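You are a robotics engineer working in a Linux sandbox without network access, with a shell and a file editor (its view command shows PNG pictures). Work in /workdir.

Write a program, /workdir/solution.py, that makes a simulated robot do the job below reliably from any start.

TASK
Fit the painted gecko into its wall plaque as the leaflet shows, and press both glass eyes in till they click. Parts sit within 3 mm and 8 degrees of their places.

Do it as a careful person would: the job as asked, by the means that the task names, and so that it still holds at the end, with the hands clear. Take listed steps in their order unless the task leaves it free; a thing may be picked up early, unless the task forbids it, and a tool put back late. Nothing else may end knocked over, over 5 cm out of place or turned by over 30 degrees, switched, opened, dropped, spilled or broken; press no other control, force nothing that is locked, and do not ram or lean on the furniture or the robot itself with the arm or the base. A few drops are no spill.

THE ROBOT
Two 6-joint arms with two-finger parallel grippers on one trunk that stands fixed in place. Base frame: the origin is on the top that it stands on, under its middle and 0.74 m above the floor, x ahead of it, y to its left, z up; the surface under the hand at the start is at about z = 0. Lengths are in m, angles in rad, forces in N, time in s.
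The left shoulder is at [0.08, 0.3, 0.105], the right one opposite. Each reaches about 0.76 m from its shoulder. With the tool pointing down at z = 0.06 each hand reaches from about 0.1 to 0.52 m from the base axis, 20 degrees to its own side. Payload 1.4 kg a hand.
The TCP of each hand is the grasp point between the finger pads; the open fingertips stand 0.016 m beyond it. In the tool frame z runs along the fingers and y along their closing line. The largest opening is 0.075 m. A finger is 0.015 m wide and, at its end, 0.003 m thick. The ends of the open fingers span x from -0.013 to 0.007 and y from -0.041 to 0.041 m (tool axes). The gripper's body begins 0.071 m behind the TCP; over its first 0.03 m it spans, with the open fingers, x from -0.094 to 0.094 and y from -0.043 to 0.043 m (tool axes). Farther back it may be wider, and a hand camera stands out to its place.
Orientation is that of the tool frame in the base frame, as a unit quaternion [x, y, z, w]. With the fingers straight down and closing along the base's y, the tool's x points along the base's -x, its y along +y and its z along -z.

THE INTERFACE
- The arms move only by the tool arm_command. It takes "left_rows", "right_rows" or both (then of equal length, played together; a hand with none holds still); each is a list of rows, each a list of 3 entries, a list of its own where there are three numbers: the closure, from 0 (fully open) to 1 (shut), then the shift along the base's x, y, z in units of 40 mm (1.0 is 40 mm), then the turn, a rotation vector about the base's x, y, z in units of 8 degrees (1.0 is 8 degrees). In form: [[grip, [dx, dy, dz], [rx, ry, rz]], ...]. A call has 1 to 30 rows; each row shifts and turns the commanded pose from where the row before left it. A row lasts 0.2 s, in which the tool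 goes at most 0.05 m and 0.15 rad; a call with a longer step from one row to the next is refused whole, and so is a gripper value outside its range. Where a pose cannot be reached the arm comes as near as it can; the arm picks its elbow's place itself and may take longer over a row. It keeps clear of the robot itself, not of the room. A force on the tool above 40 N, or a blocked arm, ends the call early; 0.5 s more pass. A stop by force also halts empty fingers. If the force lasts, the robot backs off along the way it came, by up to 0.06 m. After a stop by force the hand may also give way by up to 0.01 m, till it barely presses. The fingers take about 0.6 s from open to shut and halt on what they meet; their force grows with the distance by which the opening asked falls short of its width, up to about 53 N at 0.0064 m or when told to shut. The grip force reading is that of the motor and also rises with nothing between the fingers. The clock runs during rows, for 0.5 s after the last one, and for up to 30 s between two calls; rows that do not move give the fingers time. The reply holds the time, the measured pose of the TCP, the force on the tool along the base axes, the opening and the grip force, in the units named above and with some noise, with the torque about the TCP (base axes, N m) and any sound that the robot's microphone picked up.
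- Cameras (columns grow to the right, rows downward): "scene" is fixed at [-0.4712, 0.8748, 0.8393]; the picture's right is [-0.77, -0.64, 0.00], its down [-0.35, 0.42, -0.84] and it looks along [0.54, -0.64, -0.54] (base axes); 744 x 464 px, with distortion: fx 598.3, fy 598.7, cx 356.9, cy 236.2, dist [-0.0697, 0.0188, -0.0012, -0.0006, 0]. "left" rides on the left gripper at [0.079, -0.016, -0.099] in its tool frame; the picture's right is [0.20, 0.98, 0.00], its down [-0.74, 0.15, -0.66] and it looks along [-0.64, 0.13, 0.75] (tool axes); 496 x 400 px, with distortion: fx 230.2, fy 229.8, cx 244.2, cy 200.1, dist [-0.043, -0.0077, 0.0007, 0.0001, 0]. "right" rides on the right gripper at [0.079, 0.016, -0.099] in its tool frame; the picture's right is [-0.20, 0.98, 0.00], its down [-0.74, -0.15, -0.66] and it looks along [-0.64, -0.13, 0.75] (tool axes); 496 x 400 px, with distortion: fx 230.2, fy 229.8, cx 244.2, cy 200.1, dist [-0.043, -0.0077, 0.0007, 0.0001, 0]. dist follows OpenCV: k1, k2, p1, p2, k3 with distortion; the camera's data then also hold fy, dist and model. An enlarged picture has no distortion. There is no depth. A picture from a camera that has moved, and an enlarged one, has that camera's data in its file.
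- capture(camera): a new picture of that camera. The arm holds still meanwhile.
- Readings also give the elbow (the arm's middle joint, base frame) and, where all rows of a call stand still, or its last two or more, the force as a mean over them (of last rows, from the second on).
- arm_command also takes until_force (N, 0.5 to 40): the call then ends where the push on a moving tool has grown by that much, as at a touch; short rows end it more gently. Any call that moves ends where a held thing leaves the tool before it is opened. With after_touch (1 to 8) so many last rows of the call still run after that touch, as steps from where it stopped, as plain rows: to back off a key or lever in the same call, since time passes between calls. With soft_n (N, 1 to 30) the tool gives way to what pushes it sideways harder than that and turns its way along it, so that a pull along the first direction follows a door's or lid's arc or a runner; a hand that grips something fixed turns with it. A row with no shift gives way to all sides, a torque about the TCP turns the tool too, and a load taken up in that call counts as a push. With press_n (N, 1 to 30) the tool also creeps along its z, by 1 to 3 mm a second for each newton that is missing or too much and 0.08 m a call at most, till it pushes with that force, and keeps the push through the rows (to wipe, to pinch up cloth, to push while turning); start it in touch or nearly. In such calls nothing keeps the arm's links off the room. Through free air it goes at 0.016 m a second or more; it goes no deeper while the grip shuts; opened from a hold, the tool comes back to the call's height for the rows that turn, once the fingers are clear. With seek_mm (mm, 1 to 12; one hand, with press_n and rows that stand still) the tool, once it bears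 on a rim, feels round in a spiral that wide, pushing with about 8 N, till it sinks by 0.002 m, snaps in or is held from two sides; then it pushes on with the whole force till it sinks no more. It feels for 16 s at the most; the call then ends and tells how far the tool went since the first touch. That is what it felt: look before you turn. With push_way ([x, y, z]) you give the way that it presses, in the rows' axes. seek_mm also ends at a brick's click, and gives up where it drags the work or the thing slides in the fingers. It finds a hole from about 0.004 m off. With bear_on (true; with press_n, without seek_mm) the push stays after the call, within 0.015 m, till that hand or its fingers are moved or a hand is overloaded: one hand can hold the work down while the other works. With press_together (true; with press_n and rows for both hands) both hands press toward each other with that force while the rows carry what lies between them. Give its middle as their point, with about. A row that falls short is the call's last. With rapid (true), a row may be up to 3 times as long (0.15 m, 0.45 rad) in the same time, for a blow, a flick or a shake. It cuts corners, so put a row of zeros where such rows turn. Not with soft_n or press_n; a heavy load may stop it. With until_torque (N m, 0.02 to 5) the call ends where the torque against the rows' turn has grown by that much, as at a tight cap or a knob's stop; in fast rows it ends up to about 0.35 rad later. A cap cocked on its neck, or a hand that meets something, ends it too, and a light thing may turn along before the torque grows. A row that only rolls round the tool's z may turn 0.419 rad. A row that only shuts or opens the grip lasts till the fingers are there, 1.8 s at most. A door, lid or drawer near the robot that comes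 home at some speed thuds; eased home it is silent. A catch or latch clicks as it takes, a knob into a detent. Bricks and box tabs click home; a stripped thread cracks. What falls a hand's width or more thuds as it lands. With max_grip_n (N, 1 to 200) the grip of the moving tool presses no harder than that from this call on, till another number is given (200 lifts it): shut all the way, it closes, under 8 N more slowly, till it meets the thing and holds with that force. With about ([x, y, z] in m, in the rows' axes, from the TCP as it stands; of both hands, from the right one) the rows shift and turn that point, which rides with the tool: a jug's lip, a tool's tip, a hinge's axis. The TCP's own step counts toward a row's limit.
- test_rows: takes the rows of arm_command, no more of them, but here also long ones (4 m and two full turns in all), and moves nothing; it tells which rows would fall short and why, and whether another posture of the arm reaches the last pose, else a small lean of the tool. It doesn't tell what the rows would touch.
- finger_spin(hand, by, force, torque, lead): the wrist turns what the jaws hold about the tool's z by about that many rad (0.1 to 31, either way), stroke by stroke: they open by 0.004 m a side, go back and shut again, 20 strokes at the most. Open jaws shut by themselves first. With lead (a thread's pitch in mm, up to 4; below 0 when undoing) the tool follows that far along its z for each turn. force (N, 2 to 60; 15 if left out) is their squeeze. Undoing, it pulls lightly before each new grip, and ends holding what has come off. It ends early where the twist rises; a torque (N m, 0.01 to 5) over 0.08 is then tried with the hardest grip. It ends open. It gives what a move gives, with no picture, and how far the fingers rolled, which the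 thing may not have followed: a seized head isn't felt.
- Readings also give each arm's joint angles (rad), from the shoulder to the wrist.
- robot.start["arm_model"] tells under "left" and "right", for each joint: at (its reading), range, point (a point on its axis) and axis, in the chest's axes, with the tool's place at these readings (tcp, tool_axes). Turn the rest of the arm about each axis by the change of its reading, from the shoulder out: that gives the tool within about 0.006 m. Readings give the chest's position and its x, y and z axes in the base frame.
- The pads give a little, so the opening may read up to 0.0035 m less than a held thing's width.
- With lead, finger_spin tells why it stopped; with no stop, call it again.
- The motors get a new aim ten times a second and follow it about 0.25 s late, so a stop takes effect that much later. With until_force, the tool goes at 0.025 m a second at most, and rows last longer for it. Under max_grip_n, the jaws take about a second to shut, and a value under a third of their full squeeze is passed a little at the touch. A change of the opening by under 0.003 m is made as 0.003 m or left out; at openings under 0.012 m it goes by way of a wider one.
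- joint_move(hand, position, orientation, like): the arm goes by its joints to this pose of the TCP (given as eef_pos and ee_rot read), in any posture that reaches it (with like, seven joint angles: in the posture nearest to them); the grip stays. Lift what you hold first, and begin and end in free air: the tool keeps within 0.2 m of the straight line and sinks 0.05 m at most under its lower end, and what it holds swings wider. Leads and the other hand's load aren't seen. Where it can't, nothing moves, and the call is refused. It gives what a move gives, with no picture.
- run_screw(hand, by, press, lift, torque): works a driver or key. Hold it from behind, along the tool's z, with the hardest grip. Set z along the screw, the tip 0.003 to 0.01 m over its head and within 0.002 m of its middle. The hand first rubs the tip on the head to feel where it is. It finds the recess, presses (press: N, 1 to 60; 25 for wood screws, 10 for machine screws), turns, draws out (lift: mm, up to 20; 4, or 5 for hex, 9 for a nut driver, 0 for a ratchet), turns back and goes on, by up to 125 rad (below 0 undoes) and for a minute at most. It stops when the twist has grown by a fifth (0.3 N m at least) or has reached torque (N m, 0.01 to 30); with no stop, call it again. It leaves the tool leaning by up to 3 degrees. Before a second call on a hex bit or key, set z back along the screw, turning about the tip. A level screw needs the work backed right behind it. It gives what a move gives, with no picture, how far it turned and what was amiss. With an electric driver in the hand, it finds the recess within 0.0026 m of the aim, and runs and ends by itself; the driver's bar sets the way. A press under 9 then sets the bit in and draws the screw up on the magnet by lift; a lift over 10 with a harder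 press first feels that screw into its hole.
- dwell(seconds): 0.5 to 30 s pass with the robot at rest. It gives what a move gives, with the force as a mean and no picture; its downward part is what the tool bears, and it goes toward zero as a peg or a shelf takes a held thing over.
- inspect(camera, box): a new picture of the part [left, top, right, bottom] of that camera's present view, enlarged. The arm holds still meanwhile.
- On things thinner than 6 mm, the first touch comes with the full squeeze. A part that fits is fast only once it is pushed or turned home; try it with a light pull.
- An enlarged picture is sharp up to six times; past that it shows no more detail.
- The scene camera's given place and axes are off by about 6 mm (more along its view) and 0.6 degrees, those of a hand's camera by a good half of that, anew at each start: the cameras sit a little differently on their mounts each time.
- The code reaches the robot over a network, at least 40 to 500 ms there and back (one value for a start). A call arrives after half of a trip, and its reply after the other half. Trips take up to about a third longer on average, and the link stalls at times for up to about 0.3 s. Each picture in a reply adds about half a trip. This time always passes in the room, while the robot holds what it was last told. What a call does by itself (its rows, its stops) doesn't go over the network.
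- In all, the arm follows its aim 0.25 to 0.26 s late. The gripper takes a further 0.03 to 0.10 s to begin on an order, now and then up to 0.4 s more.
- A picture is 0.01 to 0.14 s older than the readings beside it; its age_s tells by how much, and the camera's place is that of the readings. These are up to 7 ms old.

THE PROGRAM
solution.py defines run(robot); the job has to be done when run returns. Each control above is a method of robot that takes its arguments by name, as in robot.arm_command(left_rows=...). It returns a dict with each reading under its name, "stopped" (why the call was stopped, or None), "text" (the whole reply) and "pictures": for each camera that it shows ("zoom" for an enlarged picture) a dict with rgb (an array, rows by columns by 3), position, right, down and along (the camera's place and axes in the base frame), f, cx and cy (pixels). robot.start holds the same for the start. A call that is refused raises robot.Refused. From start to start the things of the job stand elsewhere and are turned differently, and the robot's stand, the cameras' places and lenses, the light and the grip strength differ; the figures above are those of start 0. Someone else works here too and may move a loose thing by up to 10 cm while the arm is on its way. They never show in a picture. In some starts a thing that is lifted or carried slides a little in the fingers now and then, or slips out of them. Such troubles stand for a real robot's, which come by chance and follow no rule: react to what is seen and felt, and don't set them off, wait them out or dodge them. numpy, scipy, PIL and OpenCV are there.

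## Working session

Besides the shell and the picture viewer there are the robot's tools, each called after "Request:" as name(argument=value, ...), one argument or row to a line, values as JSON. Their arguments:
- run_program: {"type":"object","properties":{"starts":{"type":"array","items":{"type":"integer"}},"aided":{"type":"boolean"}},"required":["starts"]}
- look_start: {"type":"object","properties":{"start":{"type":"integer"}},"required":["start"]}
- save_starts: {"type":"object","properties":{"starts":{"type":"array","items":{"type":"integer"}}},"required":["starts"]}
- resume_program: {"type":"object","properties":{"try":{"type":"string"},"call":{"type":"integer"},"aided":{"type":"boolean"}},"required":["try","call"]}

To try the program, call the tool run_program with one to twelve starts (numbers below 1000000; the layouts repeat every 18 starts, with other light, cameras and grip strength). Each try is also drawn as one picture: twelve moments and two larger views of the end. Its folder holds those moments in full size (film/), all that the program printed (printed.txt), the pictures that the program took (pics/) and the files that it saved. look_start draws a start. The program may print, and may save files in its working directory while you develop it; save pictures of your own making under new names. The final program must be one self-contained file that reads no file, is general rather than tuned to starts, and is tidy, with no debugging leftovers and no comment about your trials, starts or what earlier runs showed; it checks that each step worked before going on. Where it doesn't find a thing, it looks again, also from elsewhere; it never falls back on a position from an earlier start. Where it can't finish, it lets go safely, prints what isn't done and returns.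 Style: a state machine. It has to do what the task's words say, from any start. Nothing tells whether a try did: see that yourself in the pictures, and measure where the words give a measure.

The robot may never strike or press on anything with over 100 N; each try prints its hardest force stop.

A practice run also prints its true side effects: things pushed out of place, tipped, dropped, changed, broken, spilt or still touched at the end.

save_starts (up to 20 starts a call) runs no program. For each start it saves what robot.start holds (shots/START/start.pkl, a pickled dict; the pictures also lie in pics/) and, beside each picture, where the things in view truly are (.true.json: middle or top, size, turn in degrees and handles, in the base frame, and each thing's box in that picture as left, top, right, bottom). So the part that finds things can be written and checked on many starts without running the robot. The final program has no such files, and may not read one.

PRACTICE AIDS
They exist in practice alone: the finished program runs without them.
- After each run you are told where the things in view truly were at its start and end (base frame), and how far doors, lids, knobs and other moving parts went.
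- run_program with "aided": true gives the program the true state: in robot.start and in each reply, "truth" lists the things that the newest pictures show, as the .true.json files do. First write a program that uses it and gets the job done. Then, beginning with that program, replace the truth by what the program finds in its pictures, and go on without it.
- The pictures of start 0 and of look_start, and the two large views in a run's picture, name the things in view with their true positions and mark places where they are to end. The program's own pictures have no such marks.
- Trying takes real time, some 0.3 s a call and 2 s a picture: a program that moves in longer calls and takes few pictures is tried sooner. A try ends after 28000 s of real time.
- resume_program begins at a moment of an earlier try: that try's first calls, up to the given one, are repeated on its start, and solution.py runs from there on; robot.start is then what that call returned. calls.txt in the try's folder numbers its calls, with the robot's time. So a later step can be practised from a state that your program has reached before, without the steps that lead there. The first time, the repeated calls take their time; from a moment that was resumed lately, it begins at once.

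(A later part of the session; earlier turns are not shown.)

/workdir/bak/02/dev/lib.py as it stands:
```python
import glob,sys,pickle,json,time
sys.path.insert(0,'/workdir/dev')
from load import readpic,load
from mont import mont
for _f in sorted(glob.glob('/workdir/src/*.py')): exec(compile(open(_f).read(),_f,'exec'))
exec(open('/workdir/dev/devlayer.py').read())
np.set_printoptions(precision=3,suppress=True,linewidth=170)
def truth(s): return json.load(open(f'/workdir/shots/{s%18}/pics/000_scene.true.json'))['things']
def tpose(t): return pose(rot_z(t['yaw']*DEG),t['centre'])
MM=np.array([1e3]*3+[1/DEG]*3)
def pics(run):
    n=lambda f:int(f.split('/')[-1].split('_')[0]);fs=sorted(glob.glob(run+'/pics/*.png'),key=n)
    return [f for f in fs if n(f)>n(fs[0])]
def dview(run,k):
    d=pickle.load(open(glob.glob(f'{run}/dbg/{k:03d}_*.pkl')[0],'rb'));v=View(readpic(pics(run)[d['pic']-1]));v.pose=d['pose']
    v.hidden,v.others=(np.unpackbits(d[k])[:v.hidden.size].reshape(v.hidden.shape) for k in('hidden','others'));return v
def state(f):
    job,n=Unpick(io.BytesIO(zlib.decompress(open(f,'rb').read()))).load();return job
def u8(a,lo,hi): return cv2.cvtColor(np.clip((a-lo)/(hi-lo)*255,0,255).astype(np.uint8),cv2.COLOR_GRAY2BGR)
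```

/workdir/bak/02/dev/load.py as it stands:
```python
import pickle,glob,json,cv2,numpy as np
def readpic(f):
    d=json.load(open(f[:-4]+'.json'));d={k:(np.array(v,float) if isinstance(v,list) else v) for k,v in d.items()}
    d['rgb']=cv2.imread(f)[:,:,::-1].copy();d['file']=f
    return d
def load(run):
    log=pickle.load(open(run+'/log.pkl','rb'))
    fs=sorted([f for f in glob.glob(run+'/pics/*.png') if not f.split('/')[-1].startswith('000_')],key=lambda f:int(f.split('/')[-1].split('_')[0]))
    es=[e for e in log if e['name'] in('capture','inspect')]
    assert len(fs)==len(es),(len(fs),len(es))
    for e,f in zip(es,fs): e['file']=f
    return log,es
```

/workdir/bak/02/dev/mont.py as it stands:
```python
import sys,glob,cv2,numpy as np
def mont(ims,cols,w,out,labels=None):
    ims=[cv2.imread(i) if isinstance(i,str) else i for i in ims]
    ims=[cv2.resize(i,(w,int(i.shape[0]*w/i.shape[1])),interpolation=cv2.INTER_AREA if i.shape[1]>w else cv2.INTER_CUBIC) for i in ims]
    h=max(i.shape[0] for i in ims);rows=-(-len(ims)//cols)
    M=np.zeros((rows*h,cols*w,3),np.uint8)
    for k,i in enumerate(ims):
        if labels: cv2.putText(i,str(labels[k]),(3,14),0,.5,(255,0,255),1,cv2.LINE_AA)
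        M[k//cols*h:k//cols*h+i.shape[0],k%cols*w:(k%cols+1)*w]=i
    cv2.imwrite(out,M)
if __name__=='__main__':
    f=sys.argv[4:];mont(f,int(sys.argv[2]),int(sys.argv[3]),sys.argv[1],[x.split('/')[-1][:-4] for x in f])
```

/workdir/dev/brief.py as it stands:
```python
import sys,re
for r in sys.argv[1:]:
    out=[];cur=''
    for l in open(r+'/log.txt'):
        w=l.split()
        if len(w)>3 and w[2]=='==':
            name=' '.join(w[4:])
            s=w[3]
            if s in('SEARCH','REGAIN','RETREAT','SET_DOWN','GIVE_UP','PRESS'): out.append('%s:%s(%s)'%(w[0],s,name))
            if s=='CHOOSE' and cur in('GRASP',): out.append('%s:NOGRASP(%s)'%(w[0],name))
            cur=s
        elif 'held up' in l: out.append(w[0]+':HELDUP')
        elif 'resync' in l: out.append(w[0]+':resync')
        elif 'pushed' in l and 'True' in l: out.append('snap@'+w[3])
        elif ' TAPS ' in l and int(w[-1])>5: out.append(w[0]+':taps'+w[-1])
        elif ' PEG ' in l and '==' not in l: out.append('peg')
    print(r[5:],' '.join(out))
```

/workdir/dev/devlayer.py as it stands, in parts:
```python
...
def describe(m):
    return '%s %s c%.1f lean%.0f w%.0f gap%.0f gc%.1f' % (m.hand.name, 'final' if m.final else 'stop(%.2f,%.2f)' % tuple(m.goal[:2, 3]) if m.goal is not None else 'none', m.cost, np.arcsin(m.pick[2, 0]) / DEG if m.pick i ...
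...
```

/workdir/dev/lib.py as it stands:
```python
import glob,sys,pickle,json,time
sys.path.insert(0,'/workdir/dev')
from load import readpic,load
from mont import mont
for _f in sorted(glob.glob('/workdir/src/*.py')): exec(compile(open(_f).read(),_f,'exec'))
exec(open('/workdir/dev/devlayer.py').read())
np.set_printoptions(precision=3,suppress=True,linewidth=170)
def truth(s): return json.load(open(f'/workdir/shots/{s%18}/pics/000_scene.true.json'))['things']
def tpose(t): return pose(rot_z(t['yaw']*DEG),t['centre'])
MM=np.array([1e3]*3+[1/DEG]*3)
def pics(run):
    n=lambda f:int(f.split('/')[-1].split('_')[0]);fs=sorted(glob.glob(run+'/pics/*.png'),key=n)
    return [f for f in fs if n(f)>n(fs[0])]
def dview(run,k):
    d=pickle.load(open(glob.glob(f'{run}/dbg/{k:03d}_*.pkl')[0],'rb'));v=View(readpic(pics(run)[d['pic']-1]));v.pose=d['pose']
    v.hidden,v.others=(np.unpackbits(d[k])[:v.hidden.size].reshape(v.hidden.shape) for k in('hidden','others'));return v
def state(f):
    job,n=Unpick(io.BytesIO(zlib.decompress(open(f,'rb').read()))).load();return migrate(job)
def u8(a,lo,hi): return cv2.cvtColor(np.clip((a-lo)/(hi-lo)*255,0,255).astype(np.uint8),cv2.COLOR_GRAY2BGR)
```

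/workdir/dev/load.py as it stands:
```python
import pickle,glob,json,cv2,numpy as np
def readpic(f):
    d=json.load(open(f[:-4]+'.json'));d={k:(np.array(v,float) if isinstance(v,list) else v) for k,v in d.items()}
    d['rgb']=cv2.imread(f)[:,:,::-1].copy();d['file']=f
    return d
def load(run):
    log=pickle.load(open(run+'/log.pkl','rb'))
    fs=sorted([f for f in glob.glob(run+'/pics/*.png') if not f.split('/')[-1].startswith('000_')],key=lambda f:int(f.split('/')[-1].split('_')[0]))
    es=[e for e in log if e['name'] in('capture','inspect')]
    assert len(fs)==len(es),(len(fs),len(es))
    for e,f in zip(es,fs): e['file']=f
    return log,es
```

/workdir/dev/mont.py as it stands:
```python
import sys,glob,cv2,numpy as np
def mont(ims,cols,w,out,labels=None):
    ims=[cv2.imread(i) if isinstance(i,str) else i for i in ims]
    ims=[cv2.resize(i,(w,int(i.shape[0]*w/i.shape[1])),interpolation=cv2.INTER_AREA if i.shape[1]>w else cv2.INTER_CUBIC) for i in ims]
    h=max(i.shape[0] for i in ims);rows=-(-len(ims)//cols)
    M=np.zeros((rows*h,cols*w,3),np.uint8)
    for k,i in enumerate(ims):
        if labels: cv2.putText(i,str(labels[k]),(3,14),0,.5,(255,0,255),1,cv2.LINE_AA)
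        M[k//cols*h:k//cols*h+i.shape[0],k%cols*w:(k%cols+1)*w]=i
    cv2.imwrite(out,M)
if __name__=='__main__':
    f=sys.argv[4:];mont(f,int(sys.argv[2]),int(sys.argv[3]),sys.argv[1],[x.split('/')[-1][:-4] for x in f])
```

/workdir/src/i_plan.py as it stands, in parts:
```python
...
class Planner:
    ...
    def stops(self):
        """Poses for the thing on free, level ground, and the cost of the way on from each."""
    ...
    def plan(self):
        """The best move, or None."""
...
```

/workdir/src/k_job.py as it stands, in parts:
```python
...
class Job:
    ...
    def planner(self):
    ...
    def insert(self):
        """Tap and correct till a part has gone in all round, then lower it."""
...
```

Request:
run_program(
  starts=[363,365,366,367,368,369,370,371,372,374,375,376],
  aided=true,
)

```text
start 363: the program did not end by itself; ended at 84 s after 71 calls; force stops 0; side effects: none; picture: runs/026_start363/film.png
truly, at the start (base frame, m): gecko plaque middle [0.375, -0.057, 0.008], turned -89.0 degrees; gecko body middle [0.493, 0.282, 0.018], turned 176.0 degrees; gecko head middle [0.516, -0.452, 0.008], turned 65.0 degrees; thick tail piece middle [0.235, -0.404, 0.018], turned -122.0 degrees; curled tail piece middle [0.244, 0.293, 0.018], turned 4.0 degrees; right front leg middle [0.198, -0.313, 0.008], turned -59.0 degrees; left front leg middle [0.385, 0.204, 0.018], turned -105.0 degrees; right hind leg middle [0.253, 0.388, 0.008], turned -51.0 degrees; left hind leg middle [0.353, -0.306, 0.018], turned -60.0 degrees; glass eye middle [0.46, 0.225, 0.021], turned -90.0 degrees; glass eye middle [0.304, 0.184, 0.016], turned 64.0 degrees; left gecko board middle [0.36, 0.245, 0.009], turned -90.0 degrees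; right gecko board middle [0.36, -0.345, 0.005], turned -90.0 degrees; gecko leaflet middle [0.633, -0.039, 0.133], turned -90.0 degrees
truly, at the end (base frame, m): gecko plaque middle [0.375, -0.057, 0.008], turned -89.0 degrees; gecko body middle [0.493, 0.282, 0.018], turned 176.0 degrees; gecko head middle [0.516, -0.452, 0.008], turned 65.0 degrees; thick tail piece middle [0.235, -0.404, 0.018], turned -122.0 degrees; curled tail piece middle [0.244, 0.293, 0.018], turned 4.0 degrees; right front leg middle [0.198, -0.313, 0.008], turned -59.0 degrees; left front leg middle [0.385, 0.204, 0.018], turned -105.0 degrees; right hind leg middle [0.253, 0.388, 0.008], turned -51.0 degrees; left hind leg middle [0.353, -0.306, 0.018], turned -60.0 degrees; glass eye middle [0.46, 0.225, 0.021], turned -90.0 degrees; glass eye middle [0.304, 0.184, 0.016], turned 64.0 degrees; right gecko board middle [0.36, -0.345, 0.005], turned -90.0 degrees; left gecko board middle [0.36, 0.245, 0.009], turned -90.0 degrees

start 365: the program ran to its end; ended at 790 s after 475 calls; force stops 0; side effects: none; picture: runs/026_start365/film.png
truly, at the start (base frame, m): gecko plaque middle [0.302, 0.012, 0.008], turned -94.0 degrees; gecko body middle [0.384, 0.425, 0.015], turned -82.0 degrees; gecko head middle [0.408, -0.271, 0.018], turned -111.0 degrees; thick tail piece middle [0.233, -0.407, 0.017], turned 92.0 degrees; curled tail piece middle [0.158, 0.222, 0.014], turned -75.0 degrees; right front leg middle [0.307, -0.4, 0.018], turned 106.0 degrees; left front leg middle [0.335, 0.254, 0.018], turned -105.0 degrees; right hind leg middle [0.173, 0.386, 0.015], turned 56.0 degrees; left hind leg middle [0.303, -0.256, 0.018], turned -60.0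 degrees; glass eye middle [0.41, 0.275, 0.021], turned -90.0 degrees; glass eye middle [0.441, -0.024, 0.006], turned 109.0 degrees; right gecko board middle [0.31, -0.295, 0.005], turned -90.0 degrees; left gecko board middle [0.31, 0.295, 0.009], turned -90.0 degrees; gecko leaflet middle [0.567, 0.035, 0.133], turned -91.0 degrees
truly, at the end (base frame, m): gecko plaque middle [0.302, 0.012, 0.008], turned -94.0 degrees; gecko body middle [0.303, 0.041, 0.018], turned -94.0 degrees; gecko head middle [0.317, 0.123, 0.018], turned -95.0 degrees; thick tail piece middle [0.301, -0.054, 0.018], turned -94.0 degrees; curled tail piece middle [0.259, -0.082, 0.018], turned -94.0 degrees; right front leg middle [0.352, 0.077, 0.018], turned -94.0 degrees; left front leg middle [0.267, 0.101, 0.018], turned -94.0 degrees; right hind leg middle [0.35, -0.001, 0.018], turned -94.0 degrees; left hind leg middle [0.261, -0.005, 0.018], turned -94.0 degrees; glass eye middle [0.328, 0.121, 0.029], turned 79.0 degrees; glass eye middle [0.307, 0.123, 0.029], turned -180.0 degrees; left gecko board middle [0.31, 0.295, 0.009], turned -90.0 degrees; right gecko board middle [0.31, -0.295, 0.005], turned -90.0 degrees
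419 t700 HEARD [heard: snap]
460 t768 HEARD [heard: snap]
The gecko is in its plaque and both eyes are pressed home.
475 t790 end: calls 475 pics 151 real 1133 attempts [1 1 1 1 1 1 1 1 2 3]

start 366: the program ran to its end; ended at 829 s after 552 calls; force stops 0; side effects: none; picture: runs/026_start366/film.png
truly, at the start (base frame, m): gecko plaque middle [0.355, 0.042, 0.008], turned -96.0 degrees; gecko body middle [0.187, 0.193, 0.008], turned 84.0 degrees; gecko head middle [0.384, -0.392, 0.008], turned 95.0 degrees; thick tail piece middle [0.241, -0.309, 0.018], turned 135.0 degrees; curled tail piece middle [0.272, 0.342, 0.018], turned 3.0 degrees; right front leg middle [0.465, -0.38, 0.008], turned -55.0 degrees; left front leg middle [0.385, 0.304, 0.018], turned -105.0 degrees; right hind leg middle [0.368, 0.471, 0.013], turned 156.0 degrees; left hind leg middle [0.353, -0.206, 0.018], turned -60.0 degrees; glass eye middle [0.46, 0.325, 0.021], turned -90.0 degrees; glass eye middle [0.277, 0.442, 0.016], turned -13.0 degrees; left gecko board middle [0.36, 0.345, 0.009], turned -90.0 degrees; right gecko board middle [0.36, -0.245, 0.005], turned -90.0 degrees; gecko leaflet middle [0.616, 0.054, 0.133], turned -90.0 degrees
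truly, at the end (base frame, m): gecko plaque middle [0.355, 0.042, 0.008], turned -96.0 degrees; gecko body middle [0.357, 0.073, 0.018], turned -97.0 degrees; gecko head middle [0.374, 0.153, 0.018], turned -96.0 degrees; thick tail piece middle [0.352, -0.024, 0.018], turned -96.0 degrees; right front leg middle [0.409, 0.105, 0.018], turned -97.0 degrees; left front leg middle [0.324, 0.133, 0.018], turned -96.0 degrees; right hind leg middle [0.402, 0.026, 0.018], turned -96.0 degrees; left hind leg middle [0.312, 0.027, 0.018], turned -96.0 degrees; glass eye middle [0.386, 0.151, 0.029], turned -131.0 degrees; glass eye middle [0.365, 0.153, 0.029], turned -154.0 degrees; left gecko board middle [0.36, 0.345, 0.009], turned -90.0 degrees; right gecko board middle [0.36, -0.245, 0.005], turned -90.0 degrees
488 t744 HEARD [heard: snap]
537 t812 HEARD [heard: snap]
The gecko is in its plaque and both eyes are pressed home.
552 t829 end: calls 552 pics 169 real 1229 attempts [1 2 1 1 1 2 1 2 2 2]

start 367: the program ran to its end; ended at 923 s after 574 calls; force stops 0; side effects: none; picture: runs/026_start367/film.png
truly, at the start (base frame, m): gecko plaque middle [0.378, 0.05, 0.008], turned -88.0 degrees; gecko body middle [0.432, 0.435, 0.018], turned -138.0 degrees; gecko head middle [0.515, -0.339, 0.008], turned -51.0 degrees; thick tail piece middle [0.203, -0.185, 0.012], turned 131.0 degrees; curled tail piece middle [0.22, 0.151, 0.008], turned 20.0 degrees; right front leg middle [0.351, -0.338, 0.018], turned -26.0 degrees; left front leg middle [0.385, 0.304, 0.018], turned -105.0 degrees; right hind leg middle [0.522, 0.31, 0.008], turned 125.0 degrees; left hind leg middle [0.353, -0.206, 0.018], turned -60.0 degrees; glass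 eye middle [0.46, 0.325, 0.021], turned -90.0 degrees; glass eye middle [0.278, 0.493, 0.006], turned -150.0 degrees; left gecko board middle [0.36, 0.345, 0.009], turned -90.0 degrees; right gecko board middle [0.36, -0.245, 0.005], turned -90.0 degrees; gecko leaflet middle [0.626, 0.035, 0.133], turned -87.0 degrees
truly, at the end (base frame, m): gecko plaque middle [0.379, 0.05, 0.008], turned -88.0 degrees; gecko body middle [0.375, 0.08, 0.018], turned -88.0 degrees; gecko head middle [0.381, 0.162, 0.018], turned -88.0 degrees; thick tail piece middle [0.385, -0.015, 0.018], turned -87.0 degrees; curled tail piece middle [0.347, -0.048, 0.018], turned -87.0 degrees; right front leg middle [0.422, 0.12, 0.018], turned -88.0 degrees; left front leg middle [0.333, 0.135, 0.018], turned -88.0 degrees; right hind leg middle [0.427, 0.042, 0.018], turned -88.0 degrees; left hind leg middle [0.338, 0.029, 0.018], turned -88.0 degrees; glass eye middle [0.372, 0.161, 0.029], turned -143.0 degrees; left gecko board middle [0.36, 0.345, 0.009], turned -90.0 degrees; right gecko board middle [0.36, -0.245, 0.005], turned -90.0 degrees
505 t825 HEARD [heard: snap]
556 t900 HEARD [heard: snap]
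The gecko is in its plaque and both eyes are pressed home.
574 t923 end: calls 574 pics 169 real 1232 attempts [2 2 1 1 1 2 1 2 2 3]

start 368: the program ran to its end; ended at 708 s after 468 calls; force stops 0; side effects: none; picture: runs/026_start368/film.png
truly, at the start (base frame, m): gecko plaque middle [0.351, 0.058, 0.008], turned -90.0 degrees; gecko body middle [0.466, 0.415, 0.018], turned -16.0 degrees; gecko head middle [0.44, -0.151, 0.018], turned -44.0 degrees; thick tail piece middle [0.211, -0.153, 0.015], turned 64.0 degrees; curled tail piece middle [0.241, 0.488, 0.008], turned -22.0 degrees; right front leg middle [0.445, -0.328, 0.018], turned -52.0 degrees; left front leg middle [0.385, 0.304, 0.018], turned -105.0 degrees; right hind leg middle [0.19, 0.234, 0.008], turned 11.0 degrees; left hind leg middle [0.353, -0.206, 0.018], turned -60.0 degrees; glass eye middle [0.46, 0.325, 0.021], turned -90.0 degrees; glass eye middle [0.348, 0.133, 0.016], turned 4.0 degrees; left gecko board middle [0.36, 0.345, 0.009], turned -90.0 degrees; right gecko board middle [0.36, -0.245, 0.005], turned -90.0 degrees; gecko leaflet middle [0.61, 0.043, 0.133], turned -91.0 degrees
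truly, at the end (base frame, m): gecko plaque middle [0.351, 0.057, 0.008], turned -90.0 degrees; gecko body middle [0.466, 0.415, 0.018], turned -16.0 degrees; gecko head middle [0.44, -0.151, 0.018], turned -44.0 degrees; thick tail piece middle [0.211, -0.153, 0.015], turned 64.0 degrees; curled tail piece middle [0.241, 0.488, 0.008], turned -22.0 degrees; right front leg middle [0.445, -0.328, 0.018], turned -52.0 degrees; left front leg middle [0.385, 0.304, 0.018], turned -105.0 degrees; right hind leg middle [0.19, 0.234, 0.008], turned 11.0 degrees; left hind leg middle [0.353, -0.206, 0.018], turned -60.0 degrees; glass eye middle [0.347, 0.097, 0.016], turned -173.0 degrees; left gecko board middle [0.36, 0.345, 0.009], turned -90.0 degrees
Stopped. Not fitted: body, head, thick tail, curled tail, left front leg, right front leg, left hind leg, right hind leg, eye, eye
468 t708 end: calls 468 pics 140 real 980 attempts [0 0 0 0 0 0 0 0 0 15]

start 369: the program ran to its end; ended at 768 s after 537 calls; force stops 0; side effects: none; picture: runs/026_start369/film.png
truly, at the start (base frame, m): gecko plaque middle [0.329, -0.064, 0.008], turned -88.0 degrees; gecko body middle [0.461, 0.309, 0.013], turned -87.0 degrees; gecko head middle [0.468, -0.394, 0.012], turned -150.0 degrees; thick tail piece middle [0.178, -0.206, 0.008], turned 82.0 degrees; curled tail piece middle [0.322, 0.384, 0.008], turned 37.0 degrees; right front leg middle [0.392, -0.487, 0.008], turned 63.0 degrees; left front leg middle [0.335, 0.204, 0.018], turned -105.0 degrees; right hind leg middle [0.146, 0.141, 0.008], turned 88.0 degrees; left hind leg middle [0.303, -0.306, 0.018], turned -60.0 degrees; glass eye middle [0.41, 0.225, 0.021], turned -90.0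 degrees; glass eye middle [0.454, 0.1, 0.006], turned -77.0 degrees; left gecko board middle [0.31, 0.245, 0.009], turned -90.0 degrees; right gecko board middle [0.31, -0.345, 0.005], turned -90.0 degrees; gecko leaflet middle [0.564, -0.063, 0.133], turned -89.0 degrees
truly, at the end (base frame, m): gecko plaque middle [0.329, -0.064, 0.008], turned -88.0 degrees; gecko body middle [0.326, -0.033, 0.018], turned -88.0 degrees; gecko head middle [0.332, 0.048, 0.018], turned -89.0 degrees; thick tail piece middle [0.335, -0.129, 0.018], turned -87.0 degrees; curled tail piece middle [0.296, -0.162, 0.018], turned -88.0 degrees; right front leg middle [0.373, 0.006, 0.018], turned -88.0 degrees; left front leg middle [0.284, 0.022, 0.018], turned -88.0 degrees; right hind leg middle [0.377, -0.072, 0.018], turned -88.0 degrees; left hind leg middle [0.288, -0.085, 0.018], turned -88.0 degrees; glass eye middle [0.344, 0.048, 0.029], turned 59.0 degrees; glass eye middle [0.323, 0.047, 0.029], turned 106.0 degrees; right gecko board middle [0.31, -0.345, 0.005], turned -90.0 degrees; left gecko board middle [0.31, 0.245, 0.009], turned -90.0 degrees
477 t687 HEARD [heard: snap]
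522 t751 HEARD [heard: snap]
The gecko is in its plaque and both eyes are pressed home.
537 t768 end: calls 537 pics 182 real 1124 attempts [2 1 2 1 1 2 1 1 2 3]

start 370: the program ran to its end; ended at 917 s after 571 calls; force stops 1, the hardest at 40 N; side effects: none; picture: runs/026_start370/film.png
truly, at the start (base frame, m): gecko plaque middle [0.378, 0.103, 0.008], turned -87.0 degrees; gecko body middle [0.326, 0.518, 0.015], turned 129.0 degrees; gecko head middle [0.489, -0.258, 0.018], turned -154.0 degrees; thick tail piece middle [0.231, -0.243, 0.018], turned -124.0 degrees; curled tail piece middle [0.305, 0.339, 0.018], turned -76.0 degrees; right front leg middle [0.222, -0.116, 0.016], turned -116.0 degrees; left front leg middle [0.385, 0.354, 0.018], turned -105.0 degrees; right hind leg middle [0.191, 0.226, 0.008], turned 78.0 degrees; left hind leg middle [0.353, -0.156, 0.018], turned -60.0 degrees; glass eye middle [0.46, 0.375, 0.021], turned -90.0 degrees; glass eye middle [0.133, 0.212, 0.006], turned -139.0 degrees; left gecko board middle [0.36, 0.395, 0.009], turned -90.0 degrees; right gecko board middle [0.36, -0.195, 0.005], turned -90.0 degrees; gecko leaflet middle [0.627, 0.128, 0.133], turned -89.0 degrees
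truly, at the end (base frame, m): gecko plaque middle [0.378, 0.103, 0.008], turned -87.0 degrees; gecko body middle [0.375, 0.133, 0.018], turned -87.0 degrees; gecko head middle [0.379, 0.214, 0.018], turned -87.0 degrees; thick tail piece middle [0.386, 0.037, 0.018], turned -87.0 degrees; curled tail piece middle [0.348, 0.003, 0.018], turned -87.0 degrees; right front leg middle [0.421, 0.173, 0.018], turned -86.0 degrees; left front leg middle [0.331, 0.187, 0.018], turned -87.0 degrees; right hind leg middle [0.427, 0.095, 0.018], turned -87.0 degrees; left hind leg middle [0.339, 0.081, 0.018], turned -87.0 degrees; glass eye middle [0.391, 0.214, 0.029], turned -124.0 degrees; glass eye middle [0.37, 0.213, 0.029], turned -116.0 degrees; left gecko board middle [0.36, 0.395, 0.009], turned -90.0 degrees
195 t310 REGAIN thick tail 0.0196
507 t816 HEARD [heard: snap]
556 t895 HEARD [heard: snap]
The gecko is in its plaque and both eyes are pressed home.
571 t916 end: calls 571 pics 185 real 1298 attempts [1 2 3 1 1 1 1 2 3 2]

start 371: the program ran to its end; ended at 1028 s after 611 calls; force stops 0; side effects: none; picture: runs/026_start371/film.png
truly, at the start (base frame, m): gecko plaque middle [0.377, 0.042, 0.008], turned -92.0 degrees; gecko body middle [0.443, 0.434, 0.018], turned -45.0 degrees; gecko head middle [0.244, -0.269, 0.018], turned 93.0 degrees; thick tail piece middle [0.251, -0.343, 0.018], turned 5.0 degrees; curled tail piece middle [0.553, 0.349, 0.008], turned -26.0 degrees; right front leg middle [0.511, -0.274, 0.013], turned -72.0 degrees; left front leg middle [0.385, 0.304, 0.018], turned -105.0 degrees; right hind leg middle [0.262, 0.431, 0.018], turned -63.0 degrees; left hind leg middle [0.353, -0.206,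 0.018], turned -60.0 degrees; glass eye middle [0.46, 0.325, 0.021], turned -90.0 degrees; glass eye middle [0.481, 0.584, 0.006], turned -43.0 degrees; left gecko board middle [0.36, 0.345, 0.009], turned -90.0 degrees; right gecko board middle [0.36, -0.245, 0.005], turned -90.0 degrees; gecko leaflet middle [0.637, 0.043, 0.133], turned -90.0 degrees
truly, at the end (base frame, m): gecko plaque middle [0.377, 0.042, 0.008], turned -92.0 degrees; gecko body middle [0.377, 0.073, 0.018], turned -92.0 degrees; gecko head middle [0.388, 0.153, 0.018], turned -92.0 degrees; thick tail piece middle [0.379, -0.023, 0.018], turned -91.0 degrees; curled tail piece middle [0.338, -0.054, 0.018], turned -92.0 degrees; right front leg middle [0.426, 0.108, 0.018], turned -90.0 degrees; left front leg middle [0.339, 0.13, 0.018], turned -92.0 degrees; right hind leg middle [0.426, 0.03, 0.018], turned -92.0 degrees; left hind leg middle [0.335, 0.024, 0.018], turned -92.0 degrees; glass eye middle [0.399, 0.152, 0.029], turned -86.0 degrees; glass eye middle [0.378, 0.153, 0.029], turned -164.0 degrees; left gecko board middle [0.36, 0.345, 0.009], turned -90.0 degrees
550 t932 HEARD [heard: snap]
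593 t1002 HEARD [heard: snap]
The gecko is in its plaque and both eyes are pressed home.
611 t1028 end: calls 611 pics 220 real 1344 attempts [1 2 2 1 1 2 1 1 2 2]

start 372: the program ran to its end; ended at 894 s after 543 calls; force stops 0; side effects: none; picture: runs/026_start372/film.png
truly, at the start (base frame, m): gecko plaque middle [0.375, 0.037, 0.008], turned -89.0 degrees; gecko body middle [0.409, 0.44, 0.018], turned -16.0 degrees; gecko head middle [0.197, -0.089, 0.008], turned 71.0 degrees; thick tail piece middle [0.242, -0.188, 0.018], turned -63.0 degrees; curled tail piece middle [0.222, 0.13, 0.008], turned 115.0 degrees; right front leg middle [0.455, -0.391, 0.008], turned 14.0 degrees; left front leg middle [0.355, 0.302, 0.018], turned -112.0 degrees; right hind leg middle [0.256, 0.48, 0.014], turned -145.0 degrees; left hind leg middle [0.353, -0.206, 0.018], turned -60.0 degrees; glass eye middle [0.432, 0.314, 0.021], turned -97.0 degrees; glass eye middle [0.276, 0.312, 0.016], turned 86.0 degrees; right gecko board middle [0.36, -0.245, 0.005], turned -90.0 degrees; left gecko board middle [0.335, 0.345, 0.009], turned -97.0 degrees; gecko leaflet middle [0.625, 0.04, 0.133], turned -88.0 degrees
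truly, at the end (base frame, m): gecko plaque middle [0.375, 0.037, 0.008], turned -89.0 degrees; gecko body middle [0.373, 0.068, 0.018], turned -90.0 degrees; gecko head middle [0.381, 0.149, 0.018], turned -89.0 degrees; thick tail piece middle [0.379, -0.029, 0.018], turned -89.0 degrees; curled tail piece middle [0.339, -0.061, 0.018], turned -89.0 degrees; right front leg middle [0.421, 0.106, 0.018], turned -90.0 degrees; left front leg middle [0.333, 0.124, 0.018], turned -89.0 degrees; right hind leg middle [0.424, 0.027, 0.018], turned -89.0 degrees; left hind leg middle [0.335, 0.016, 0.018], turned -89.0 degrees; glass eye middle [0.393, 0.149, 0.029], turned 79.0 degrees; left gecko board middle [0.335, 0.346, 0.009], turned -97.0 degrees; right gecko board middle [0.36, -0.245, 0.005], turned -90.0 degrees
197 t307 REGAIN curled tail 0.0000
213 t335 REGAIN curled tail 0.0000
478 t792 HEARD [heard: snap]
528 t873 HEARD [heard: snap]
The gecko is in its plaque and both eyes are pressed home.
543 t894 end: calls 543 pics 166 real 1214 attempts [1 1 1 3 1 2 1 2 2 2]

start 374: the program ran to its end; ended at 934 s after 584 calls; force stops 0; side effects: none; picture: runs/026_start374/film.png
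truly, at the start (base frame, m): gecko plaque middle [0.364, 0.063, 0.008], turned -92.0 degrees; gecko body middle [0.386, 0.428, 0.018], turned -32.0 degrees; gecko head middle [0.193, -0.112, 0.008], turned -114.0 degrees; thick tail piece middle [0.305, -0.342, 0.018], turned -7.0 degrees; curled tail piece middle [0.206, 0.465, 0.008], turned -66.0 degrees; right front leg middle [0.492, -0.35, 0.014], turned -175.0 degrees; left front leg middle [0.385, 0.304, 0.018], turned -105.0 degrees; right hind leg middle [0.197, 0.291, 0.008], turned -36.0 degrees; left hind leg middle [0.339, -0.206, 0.018], turned -59.0 degrees; glass eye middle [0.46, 0.325, 0.021], turned -90.0 degrees; glass eye middle [0.174, 0.403, 0.006], turned -93.0 degrees; left gecko board middle [0.36, 0.345, 0.009], turned -90.0 degrees; right gecko board middle [0.347, -0.245, 0.005], turned -89.0 degrees; gecko leaflet middle [0.619, 0.035, 0.133], turned -90.0 degrees
truly, at the end (base frame, m): gecko plaque middle [0.364, 0.063, 0.008], turned -92.0 degrees; gecko body middle [0.363, 0.094, 0.018], turned -93.0 degrees; gecko head middle [0.375, 0.174, 0.018], turned -92.0 degrees; thick tail piece middle [0.365, -0.002, 0.018], turned -91.0 degrees; curled tail piece middle [0.323, -0.033, 0.018], turned -93.0 degrees; right front leg middle [0.412, 0.129, 0.018], turned -92.0 degrees; left front leg middle [0.325, 0.151, 0.018], turned -92.0 degrees; right hind leg middle [0.412, 0.05, 0.018], turned -94.0 degrees; left hind leg middle [0.322, 0.045, 0.018], turned -92.0 degrees; glass eye middle [0.386, 0.173, 0.029], turned -141.0 degrees; glass eye middle [0.365, 0.174, 0.029], turned -164.0 degrees; left gecko board middle [0.36, 0.345, 0.009], turned -90.0 degrees
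513 t830 HEARD [heard: snap]
563 t908 HEARD [heard: snap]
The gecko is in its plaque and both eyes are pressed home.
584 t934 end: calls 584 pics 177 real 1290 attempts [1 1 2 1 1 2 3 2 2 2]

start 375: the program ran to its end; ended at 686 s after 471 calls; force stops 0; side effects: none; picture: runs/026_start375/film.png
truly, at the start (base frame, m): gecko plaque middle [0.373, -0.046, 0.008], turned -87.0 degrees; gecko body middle [0.383, 0.36, 0.017], turned 106.0 degrees; gecko head middle [0.224, -0.423, 0.018], turned 129.0 degrees; thick tail piece middle [0.205, -0.15, 0.008], turned 5.0 degrees; curled tail piece middle [0.182, 0.128, 0.008], turned -9.0 degrees; right front leg middle [0.429, -0.284, 0.018], turned 39.0 degrees; left front leg middle [0.385, 0.204, 0.018], turned -105.0 degrees; right hind leg middle [0.507, 0.295, 0.015], turned 138.0 degrees; left hind leg middle [0.34, -0.301, 0.018], turned -64.0 degrees; glass eye middle [0.46, 0.225, 0.021], turned -90.0 degrees; glass eye middle [0.318, 0.334, 0.016], turned 4.0 degrees; left gecko board middle [0.36, 0.245, 0.009], turned -90.0 degrees; right gecko board middle [0.345, -0.341, 0.005], turned -94.0 degrees; gecko leaflet middle [0.618, -0.044, 0.133], turned -94.0 degrees
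truly, at the end (base frame, m): gecko plaque middle [0.373, -0.046, 0.008], turned -87.0 degrees; gecko body middle [0.37, -0.016, 0.018], turned -88.0 degrees; gecko head middle [0.374, 0.066, 0.018], turned -86.0 degrees; thick tail piece middle [0.381, -0.112, 0.018], turned -87.0 degrees; curled tail piece middle [0.342, -0.145, 0.018], turned -87.0 degrees; right front leg middle [0.416, 0.024, 0.018], turned -87.0 degrees; left front leg middle [0.328, 0.038, 0.018], turned -87.0 degrees; right hind leg middle [0.423, -0.054, 0.018], turned -86.0 degrees; left hind leg middle [0.334, -0.068, 0.018], turned -87.0 degrees; glass eye middle [0.386, 0.066, 0.029], turned 57.0 degrees; glass eye middle [0.365, 0.065, 0.029], turned 174.0 degrees; right gecko board middle [0.345, -0.341, 0.005], turned -94.0 degrees
404 t589 HEARD [heard: snap]
456 t667 HEARD [heard: snap]
The gecko is in its plaque and both eyes are pressed home.
471 t686 end: calls 471 pics 142 real 995 attempts [1 1 1 1 1 2 1 2 2 2]

start 376: the program ran to its end; ended at 857 s after 496 calls; force stops 0; side effects: none; picture: runs/026_start376/film.png
truly, at the start (base frame, m): gecko plaque middle [0.327, -0.005, 0.008], turned -88.0 degrees; gecko body middle [0.46, 0.364, 0.014], turned 65.0 degrees; gecko head middle [0.149, -0.129, 0.008], turned 41.0 degrees; thick tail piece middle [0.173, -0.312, 0.015], turned 102.0 degrees; curled tail piece middle [0.186, 0.145, 0.008], turned -1.0 degrees; right front leg middle [0.416, -0.227, 0.018], turned 108.0 degrees; left front leg middle [0.335, 0.254, 0.018], turned -105.0 degrees; right hind leg middle [0.286, 0.385, 0.018], turned -20.0 degrees; left hind leg middle [0.303, -0.256, 0.018], turned -60.0 degrees;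 glass eye middle [0.41, 0.275, 0.021], turned -90.0 degrees; glass eye middle [0.281, 0.231, 0.016], turned 26.0 degrees; left gecko board middle [0.31, 0.295, 0.009], turned -90.0 degrees; right gecko board middle [0.31, -0.295, 0.005], turned -90.0 degrees; gecko leaflet middle [0.569, 0.027, 0.133], turned -92.0 degrees
truly, at the end (base frame, m): gecko plaque middle [0.327, -0.005, 0.008], turned -88.0 degrees; gecko body middle [0.324, 0.026, 0.018], turned -89.0 degrees; gecko head middle [0.33, 0.107, 0.018], turned -88.0 degrees; thick tail piece middle [0.332, -0.071, 0.018], turned -88.0 degrees; curled tail piece middle [0.293, -0.104, 0.018], turned -88.0 degrees; right front leg middle [0.371, 0.064, 0.018], turned -89.0 degrees; left front leg middle [0.283, 0.081, 0.018], turned -88.0 degrees; right hind leg middle [0.376, -0.014, 0.018], turned -88.0 degrees; left hind leg middle [0.287, -0.026, 0.018], turned -88.0 degrees; glass eye middle [0.342, 0.107, 0.029], turned -180.0 degrees; right gecko board middle [0.31, -0.295, 0.005], turned -90.0 degrees; left gecko board middle [0.31, 0.295, 0.009], turned -90.0 degrees
432 t750 HEARD [heard: snap]
481 t835 HEARD [heard: snap]
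The gecko is in its plaque and both eyes are pressed home.
496 t857 end: calls 496 pics 152 real 1177 attempts [1 1 2 1 1 2 1 1 2 4]
```

```bash
cd /workdir; python3 dev/brief.py runs/026*; ls runs/026_start363; tail -8 runs/026_start363/log.txt | cut -c1-200; cat runs/026_start363/printed.txt | tail -20; tail -3 runs/026_start363/calls.txt | cut -c1-300; ls -la --time-style=full-iso runs/026_start363/{log.txt,calls.txt,film.png} runs/026_start363/pics | tail -6; free -m
```

```text
026_start363 
026_start365 344:resync 344:SET_DOWN(eye) peg peg peg 407:PRESS(eye) snap@21 peg 450:PRESS(eye) snap@13
026_start366 116:SET_DOWN(head) 263:SET_DOWN(right front leg) 352:SET_DOWN(right hind leg) peg peg peg peg peg peg peg 476:PRESS(eye) snap@21 peg 527:PRESS(eye) snap@13
026_start367 107:SET_DOWN(body) 167:SET_DOWN(head) 305:SET_DOWN(right front leg) 395:SET_DOWN(right hind leg) 450:SET_DOWN(eye) peg 495:PRESS(eye) snap@13 peg 546:PRESS(eye) snap@13
026_start368 116:SET_DOWN(eye) 143:SET_DOWN(eye) 166:SET_DOWN(eye) 191:SEARCH(eye) 214:SET_DOWN(eye) 239:SEARCH(eye) 258:SEARCH(eye) 283:SET_DOWN(eye) 313:SET_DOWN(eye) 342:SET_DOWN(eye) 367:SET_DOWN(eye) 394:SET_DOWN(eye) 425:SET_DOWN(eye) 456:SET_DOWN(eye) 466:GIVE_UP(eye)
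026_start369 121:SET_DOWN(body) 201:SET_DOWN(thick tail) 312:SET_DOWN(right front leg) 423:SET_DOWN(eye) 434:resync peg 467:PRESS(eye) snap@13 peg 512:PRESS(eye) snap@13
026_start370 137:SET_DOWN(head) 195:REGAIN(thick tail) 199:SET_DOWN(thick tail) 360:HELDUP 364:SET_DOWN(right hind leg) 419:SET_DOWN(eye) peg peg peg peg 495:PRESS(eye) snap@21 peg 545:PRESS(eye) snap@17
026_start371 116:resync 128:resync 136:resync 148:resync 212:SET_DOWN(head) 270:SET_DOWN(thick tail) 312:resync 401:SET_DOWN(right front leg) peg 540:PRESS(eye) snap@13 peg 583:PRESS(eye) snap@13
026_start372 196:HELDUP 197:REGAIN(curled tail) 199:SEARCH(curled tail) 212:HELDUP 213:REGAIN(curled tail) 215:SEARCH(curled tail) 301:SET_DOWN(right front leg) peg peg 467:PRESS(eye) snap@17 peg 518:PRESS(eye) snap@13
026_start374 150:SET_DOWN(thick tail) 262:SET_DOWN(right front leg) 347:resync 417:SET_DOWN(right hind leg) peg peg peg peg 502:PRESS(eye) snap@17 peg 552:PRESS(eye) snap@17
026_start375 236:SET_DOWN(right front leg) 321:SET_DOWN(right hind leg) peg 393:PRESS(eye) snap@17 peg 446:PRESS(eye) snap@13
026_start376 148:SET_DOWN(thick tail) 253:SET_DOWN(right front leg) 370:NOGRASP(eye) 384:SET_DOWN(eye) peg 422:PRESS(eye) snap@13 peg 471:PRESS(eye) snap@13
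calls.txt
dbg
film
film.png
log.txt
pics
printed.txt
solution.py
state
71 t84   known left front leg [0.3736 0.2114 0.0179] 0
71 t84   known right front leg [0.2001 -0.3127 0.0091] 0
71 t84   known left hind leg [0.3545 -0.3019 0.0184] 0
71 t84   known right hind leg [0.2348 0.3913 0.0087] 0
71 t84   known eye [0.4470 0.2342 0.0181] 0
71 t84   known eye [0.2910 0.1901 0.0158] 88
71 t84 == CHOOSE 
71 t84 == APPROACH body
69 83.5 s arm_command
70 83.8 s capture
71 84.1 s inspect
-rw-r--r-- 1 agent agent    200 1970-01-01 00:00:00.000000000 +0000 079_zoom.json
-rw-r--r-- 1 agent agent 225136 1970-01-01 00:00:00.000000000 +0000 079_zoom.png
-rw-r--r-- 1 agent agent    276 1970-01-01 00:00:00.000000000 +0000 082_right.json
-rw-r--r-- 1 agent agent 303885 1970-01-01 00:00:00.000000000 +0000 082_right.png
-rw-r--r-- 1 agent agent    201 1970-01-01 00:00:00.000000000 +0000 083_zoom.json
-rw-r--r-- 1 agent agent 254169 1970-01-01 00:00:00.000000000 +0000 083_zoom.png
               total        used        free      shared  buff/cache   available
Mem:            3984         356        3499          13         358        3628
Swap:              0           0           0
```

```bash
cd /workdir; awk '$1>=75' runs/026_start368/log.txt | cut -c1-150 | grep -v "== \(CHOOSE\|APPROACH\|GRASP\)\|hold change\| go \|calibrate" | head -90
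```

```text
75 t85   MISS 028  NONE suspect [ 0.2161 -0.1308  0.018 ]
79 t90   MISS 029  NONE suspect [ 0.7255 -0.27    0.018 ]
84 t103   saw 030 head [1.00 0.98]  [0.4247 -0.1647 0.0029] yaw -43.1 tilt 0.4 [96 53]
84 t103   saw 030 left hind leg [1.00 0.98]  [0.3299 -0.2106 0.0105] yaw -59.6 tilt 0.6 [72 55]
84 t103   MISS 030  NONE suspect [ 0.4083 -0.3438  0.018 ]
85 t103   saw 031 head [1.00 0.98]  [0.4263 -0.1664 0.0017] yaw -43.1 tilt 0.4 [96 53]
85 t103   MISS 031  NONE suspect [ 0.4089 -0.3039  0.018 ]
86 t103   saw 032 head [0.99 1.00]  [0.4278 -0.1680 0.0004] yaw -43.1 tilt 0.4 [96 53]
86 t103   saw 032 thick tail [1.00 0.91]  [0.1958 -0.1695 -0.0000] yaw 79.4 tilt 89.5 [96 64]
86 t103   MISS 032  NONE suspect [ 0.3126 -0.2058  0.018 ]
87 t103   saw 033 head [0.99 1.00]  [0.4271 -0.1673 0.0011] yaw -43.1 tilt 0.4 [96 53]
87 t103   saw 033 thick tail [1.00 0.90]  [0.1955 -0.1691 0.0004] yaw 79.4 tilt 89.5 [96 63]
87 t103   saw 033 left hind leg [1.00 1.00]  [0.3387 -0.2214 0.0025] yaw -59.9 tilt 0.6 [72 55]
88 t103   saw 034 head [1.00 0.98]  [0.4240 -0.1638 0.0038] yaw -43.1 tilt 0.5 [96 53]
88 t103   saw 034 thick tail [1.00 0.86]  [0.1870 -0.1573 0.0098] yaw 79.6 tilt 90.0 [82 43]
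88 t103   saw 034 left hind leg [1.00 1.00]  [0.3236 -0.2024 0.0166] yaw -59.3 tilt 0.8 [72 56]
89 t103   saw 035 left front leg [0.75 0.96]  [0.3613 0.2970 0.0089] yaw -104.4 tilt 0.6 [48 50]
90 t103   saw 036 curled tail [1.00 1.00]  [0.2142 0.4808 0.0018] yaw -20.7 tilt 0.5 [72 61]
91 t103   MISS 037  NONE suspect [0.4897 0.7109 0.018 ]
92 t103   MISS 038  NONE suspect [0.3622 0.747  0.018 ]
92 t103 furniture [0.5130 0.0490 0.0000] [[357.00 -239.00 -90.00] [348.00 349.00 -90.00]] plaque [0.3450 0.0614 0.0080] -89.5429
92 t103   known body [0.4540 0.4208 0.0181] 0
92 t103   known head [0.4133 -0.1520 0.0130] 0
92 t103   known thick tail [0.1822 -0.1507 0.0150] 90
92 t103   known curled tail [0.2036 0.4879 0.0130] 0
92 t103   known left front leg [0.3568 0.3003 0.0130] 0
92 t103   known right front leg [0.4427 -0.3224 0.0180] 0
92 t103   known left hind leg [0.3274 -0.2072 0.0130] 0
92 t103   known right hind leg [0.1800 0.2367 0.0084] 0
92 t103   known eye [0.4484 0.3302 0.0180] 0
92 t103   known eye [0.3400 0.1355 0.0159] 88
92 t103 plan eye left stop(0.34,0.10) c11.5 lean-36 w12 gap7 gc0.7
95 t124   saw 039 eye [0.91 1.00] z 0.0214 miss 2.7 [0.3388 0.1369 0.0183] yaw 4.6 tilt 89.5 [64 27 0]
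95 t124 plan eye left stop(0.34,0.10) c10.9 lean-12 w12 gap7 gc0.1
98 t130   saw 040 eye [1.00 1.00] z 0.0161 miss -1.8 [0.3387 0.1372 0.0197] yaw 9.8 tilt 90.5 [51 16 0]
98 t130 plan eye left stop(0.34,0.10) c11.5 lean-36 w12 gap7 gc0.7
101 t135   saw 041 eye [0.94 1.00] z 0.0165 miss -2.1 [0.3385 0.1370 0.0183] yaw 3.4 tilt 89.3 [63 27 0]
101 t135 plan eye left stop(0.34,0.10) c11.4 lean-36 w12 gap7 gc0.7
103 t138   saw 042 eye [0.79 0.93] z 0.0166 miss -1.9 [0.3404 0.1387 0.0173] yaw 7.3 tilt 90.0 [68 27 0]
103 t138 correction [-0.28 1.34 0.06 -0.15 0.00 -0.20]
111 t152 ground [1.33 -0.25 -0.47] [-1.00 0.00 3.10]
111 t152 at pick [1.33 -0.25 -0.63] [-0.68 -0.37 1.27 0.50 -0.31 -0.46]
112 t153 width 0.0106 0.0120
114 t155   saw 043 eye [0.61 1.00]  [0.3403 0.1407 0.0509] yaw 5.3 tilt 87.3 [23 23 0]
114 t155 == CARRY eye
114 t155 onward left stop(0.34,0.10) c10.6 lean0 w12 gap0 gc0.0
116 t160 == SET_DOWN eye
117 t160   saw 044 eye [1.00 1.00]  [0.3389 0.0985 0.0590] yaw -79.9 tilt 88.0 [24 23 0]
121 t167 == RELEASE eye
125 t173 == CHECK eye
126 t173   saw 045 eye [1.00 1.00] z 0.0160 miss -1.8 [0.3426 0.1009 0.0178] yaw -77.6 tilt 89.5 [68 27 0]
126 t173 plan eye left stop(0.34,0.10) c10.9 lean-12 w12 gap7 gc0.1
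129 t178   saw 046 eye [1.00 1.00] z 0.0160 miss -1.3 [0.3416 0.1005 0.0198] yaw -63.1 tilt 89.9 [51 14 3]
129 t178 plan eye left stop(0.34,0.10) c10.7 lean-12 w12 gap7 gc0.1
131 t183   saw 047 eye [1.00 1.00] z 0.0162 miss -1.9 [0.3416 0.1007 0.0199] yaw -69.6 tilt 89.5 [52 14 3]
131 t183 correction [0.20 0.16 -0.21 -0.05 0.00 -0.21]
138 t194 ground [-0.0936 0.6228 -0.4299] [0.90 -0.70 4.70]
138 t194 at pick [-0.0936 0.6228 -0.6010] [0.73 0.12 0.46 -0.28 -0.34 -0.32]
139 t196 width 0.0106 0.0120
141 t198   MISS 048 eye NONE 
141 t198 == CARRY eye
141 t198 onward left stop(0.34,0.10) c10.5 lean0 w12 gap0 gc0.0
143 t200 == SET_DOWN eye
144 t200   saw 049 eye [0.43 1.00]  [0.3423 0.1001 0.0570] yaw -80.2 tilt 88.0 [7 18 0]
147 t206 == RELEASE eye
151 t213 == CHECK eye
152 t213   saw 050 eye [1.00 1.00] z 0.0160 miss -5.4 [0.3414 0.1037 0.0213] yaw -75.9 tilt 88.6 [52 14 4]
152 t213 plan eye left stop(0.34,0.10) c10.7 lean-12 w12 gap7 gc0.1
155 t217   saw 051 eye [1.00 1.00] z 0.0162 miss -4.2 [0.3413 0.1040 0.0203] yaw -78.7 tilt 89.9 [51 14 3]
155 t217 plan eye left stop(0.34,0.10) c10.7 lean-12 w12 gap7 gc0.1
157 t220   saw 052 eye [1.00 1.00] z 0.0164 miss -4.6 [0.3404 0.1020 0.0198] yaw -84.4 tilt 89.7 [51 14 3]
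157 t220 correction [-1.06 -1.24 0.01 0.10 0.00 0.48]
161 t228 ground [-0.0874 -0.0119 -0.5955] [-0.10 0.20 5.10]
161 t228 at pick [-0.09 -0.01 -0.72] [0.15 -0.09 0.70 -0.18 -0.14 -0.23]
162 t230 width 0.0104 0.0120
164 t231   saw 053 eye [0.43 1.00]  [0.3401 0.1007 0.0508] yaw -79.0 tilt 87.4 [7 18 0]
164 t231 == CARRY eye
164 t231 onward left stop(0.34,0.10) c10.5 lean0 w12 gap0 gc0.0
166 t234 == SET_DOWN eye
167 t234   saw 054 eye [0.43 1.00]  [0.3400 0.0998 0.0561] yaw -79.8 tilt 87.9 [7 17 0]
171 t241 == RELEASE eye
175 t247 == CHECK eye
176 t247   saw 055 eye [1.00 1.00] z 0.0160 miss -5.0 [0.3413 0.1024 0.0208] yaw -76.3 tilt 88.7 [51 14 5]
176 t247 plan eye left stop(0.34,0.10) c10.7 lean-12 w12 gap7 gc0.1
179 t251   saw 056 eye [0.97 0.70] z 0.0214 miss -5.4 [0.3386 0.1108 0.0282] yaw -64.3 tilt 167.8 [69 20 0]
179 t251 plan eye left stop(0.46,0.06) c11.7 lean24 w12 gap7 gc0.0
182 t256   saw 057 eye [1.00 1.00] z 0.0165 miss -2.7 [0.3426 0.1013 0.0240] yaw -79.9 tilt 86.5 [50 9 16]
182 t256 plan eye left stop(0.34,0.10) c10.9 lean-12 w12 gap7 gc0.1
185 t262   saw 058 eye [0.99 0.67] z 0.0216 miss -2.3 [0.3387 0.1114 0.0280] yaw -69.3 tilt 167.8 [70 21 0]
185 t262 plan eye left stop(0.46,0.06) c11.7 lean24 w12 gap7 gc0.0
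```

```bash
cd /workdir; cat > /tmp/a.py <<'E'
import sys;sys.path.insert(0,'dev')
from lib import *
import resource,tracemalloc
j=state('runs/026_start363/state/0071_APPROACH.pkl')
print(resource.getrusage(0).ru_maxrss/1e3)
t=time.time();P=j.planner();m=P.plan();print(describe(m),time.time()-t,resource.getrusage(0).ru_maxrss/1e3, 'stops' in P.__dict__ and len(P.stops[0]))
E
python3 /tmp/a.py; ls runs/026_start363/state; cat runs/026_start363/printed.txt | head; ls runs/026_start363/film | head -20; wc -l runs/026_start363/calls.txt; dmesg 2>/dev/null | tail -5; cat /sys/fs/cgroup/memory.events 2>/dev/null; cat /sys/fs/cgroup/memory.max 2>/dev/null; df -h /workdir | tail -1; du -sh runs
```

```text
97.616
left stop(0.18,0.08) c3.5 lean-3 w44 gap7 gc0.0 0.8132674694061279 291.016 3892
0000_PREPARE.pkl
0007_CALIBRATE.pkl
0045_SURVEY.pkl
0071_APPROACH.pkl
0071_CHOOSE.pkl
00_0s.png
01_0s.png
02_9s.png
03_10s.png
04_22s.png
05_27s.png
06_42s.png
07_48s.png
08_60s.png
09_65s.png
10_80s.png
11_84s.png
71 runs/026_start363/calls.txt
/dev/vda        252G  5.9G   76G   8% /
4.3G	runs
```

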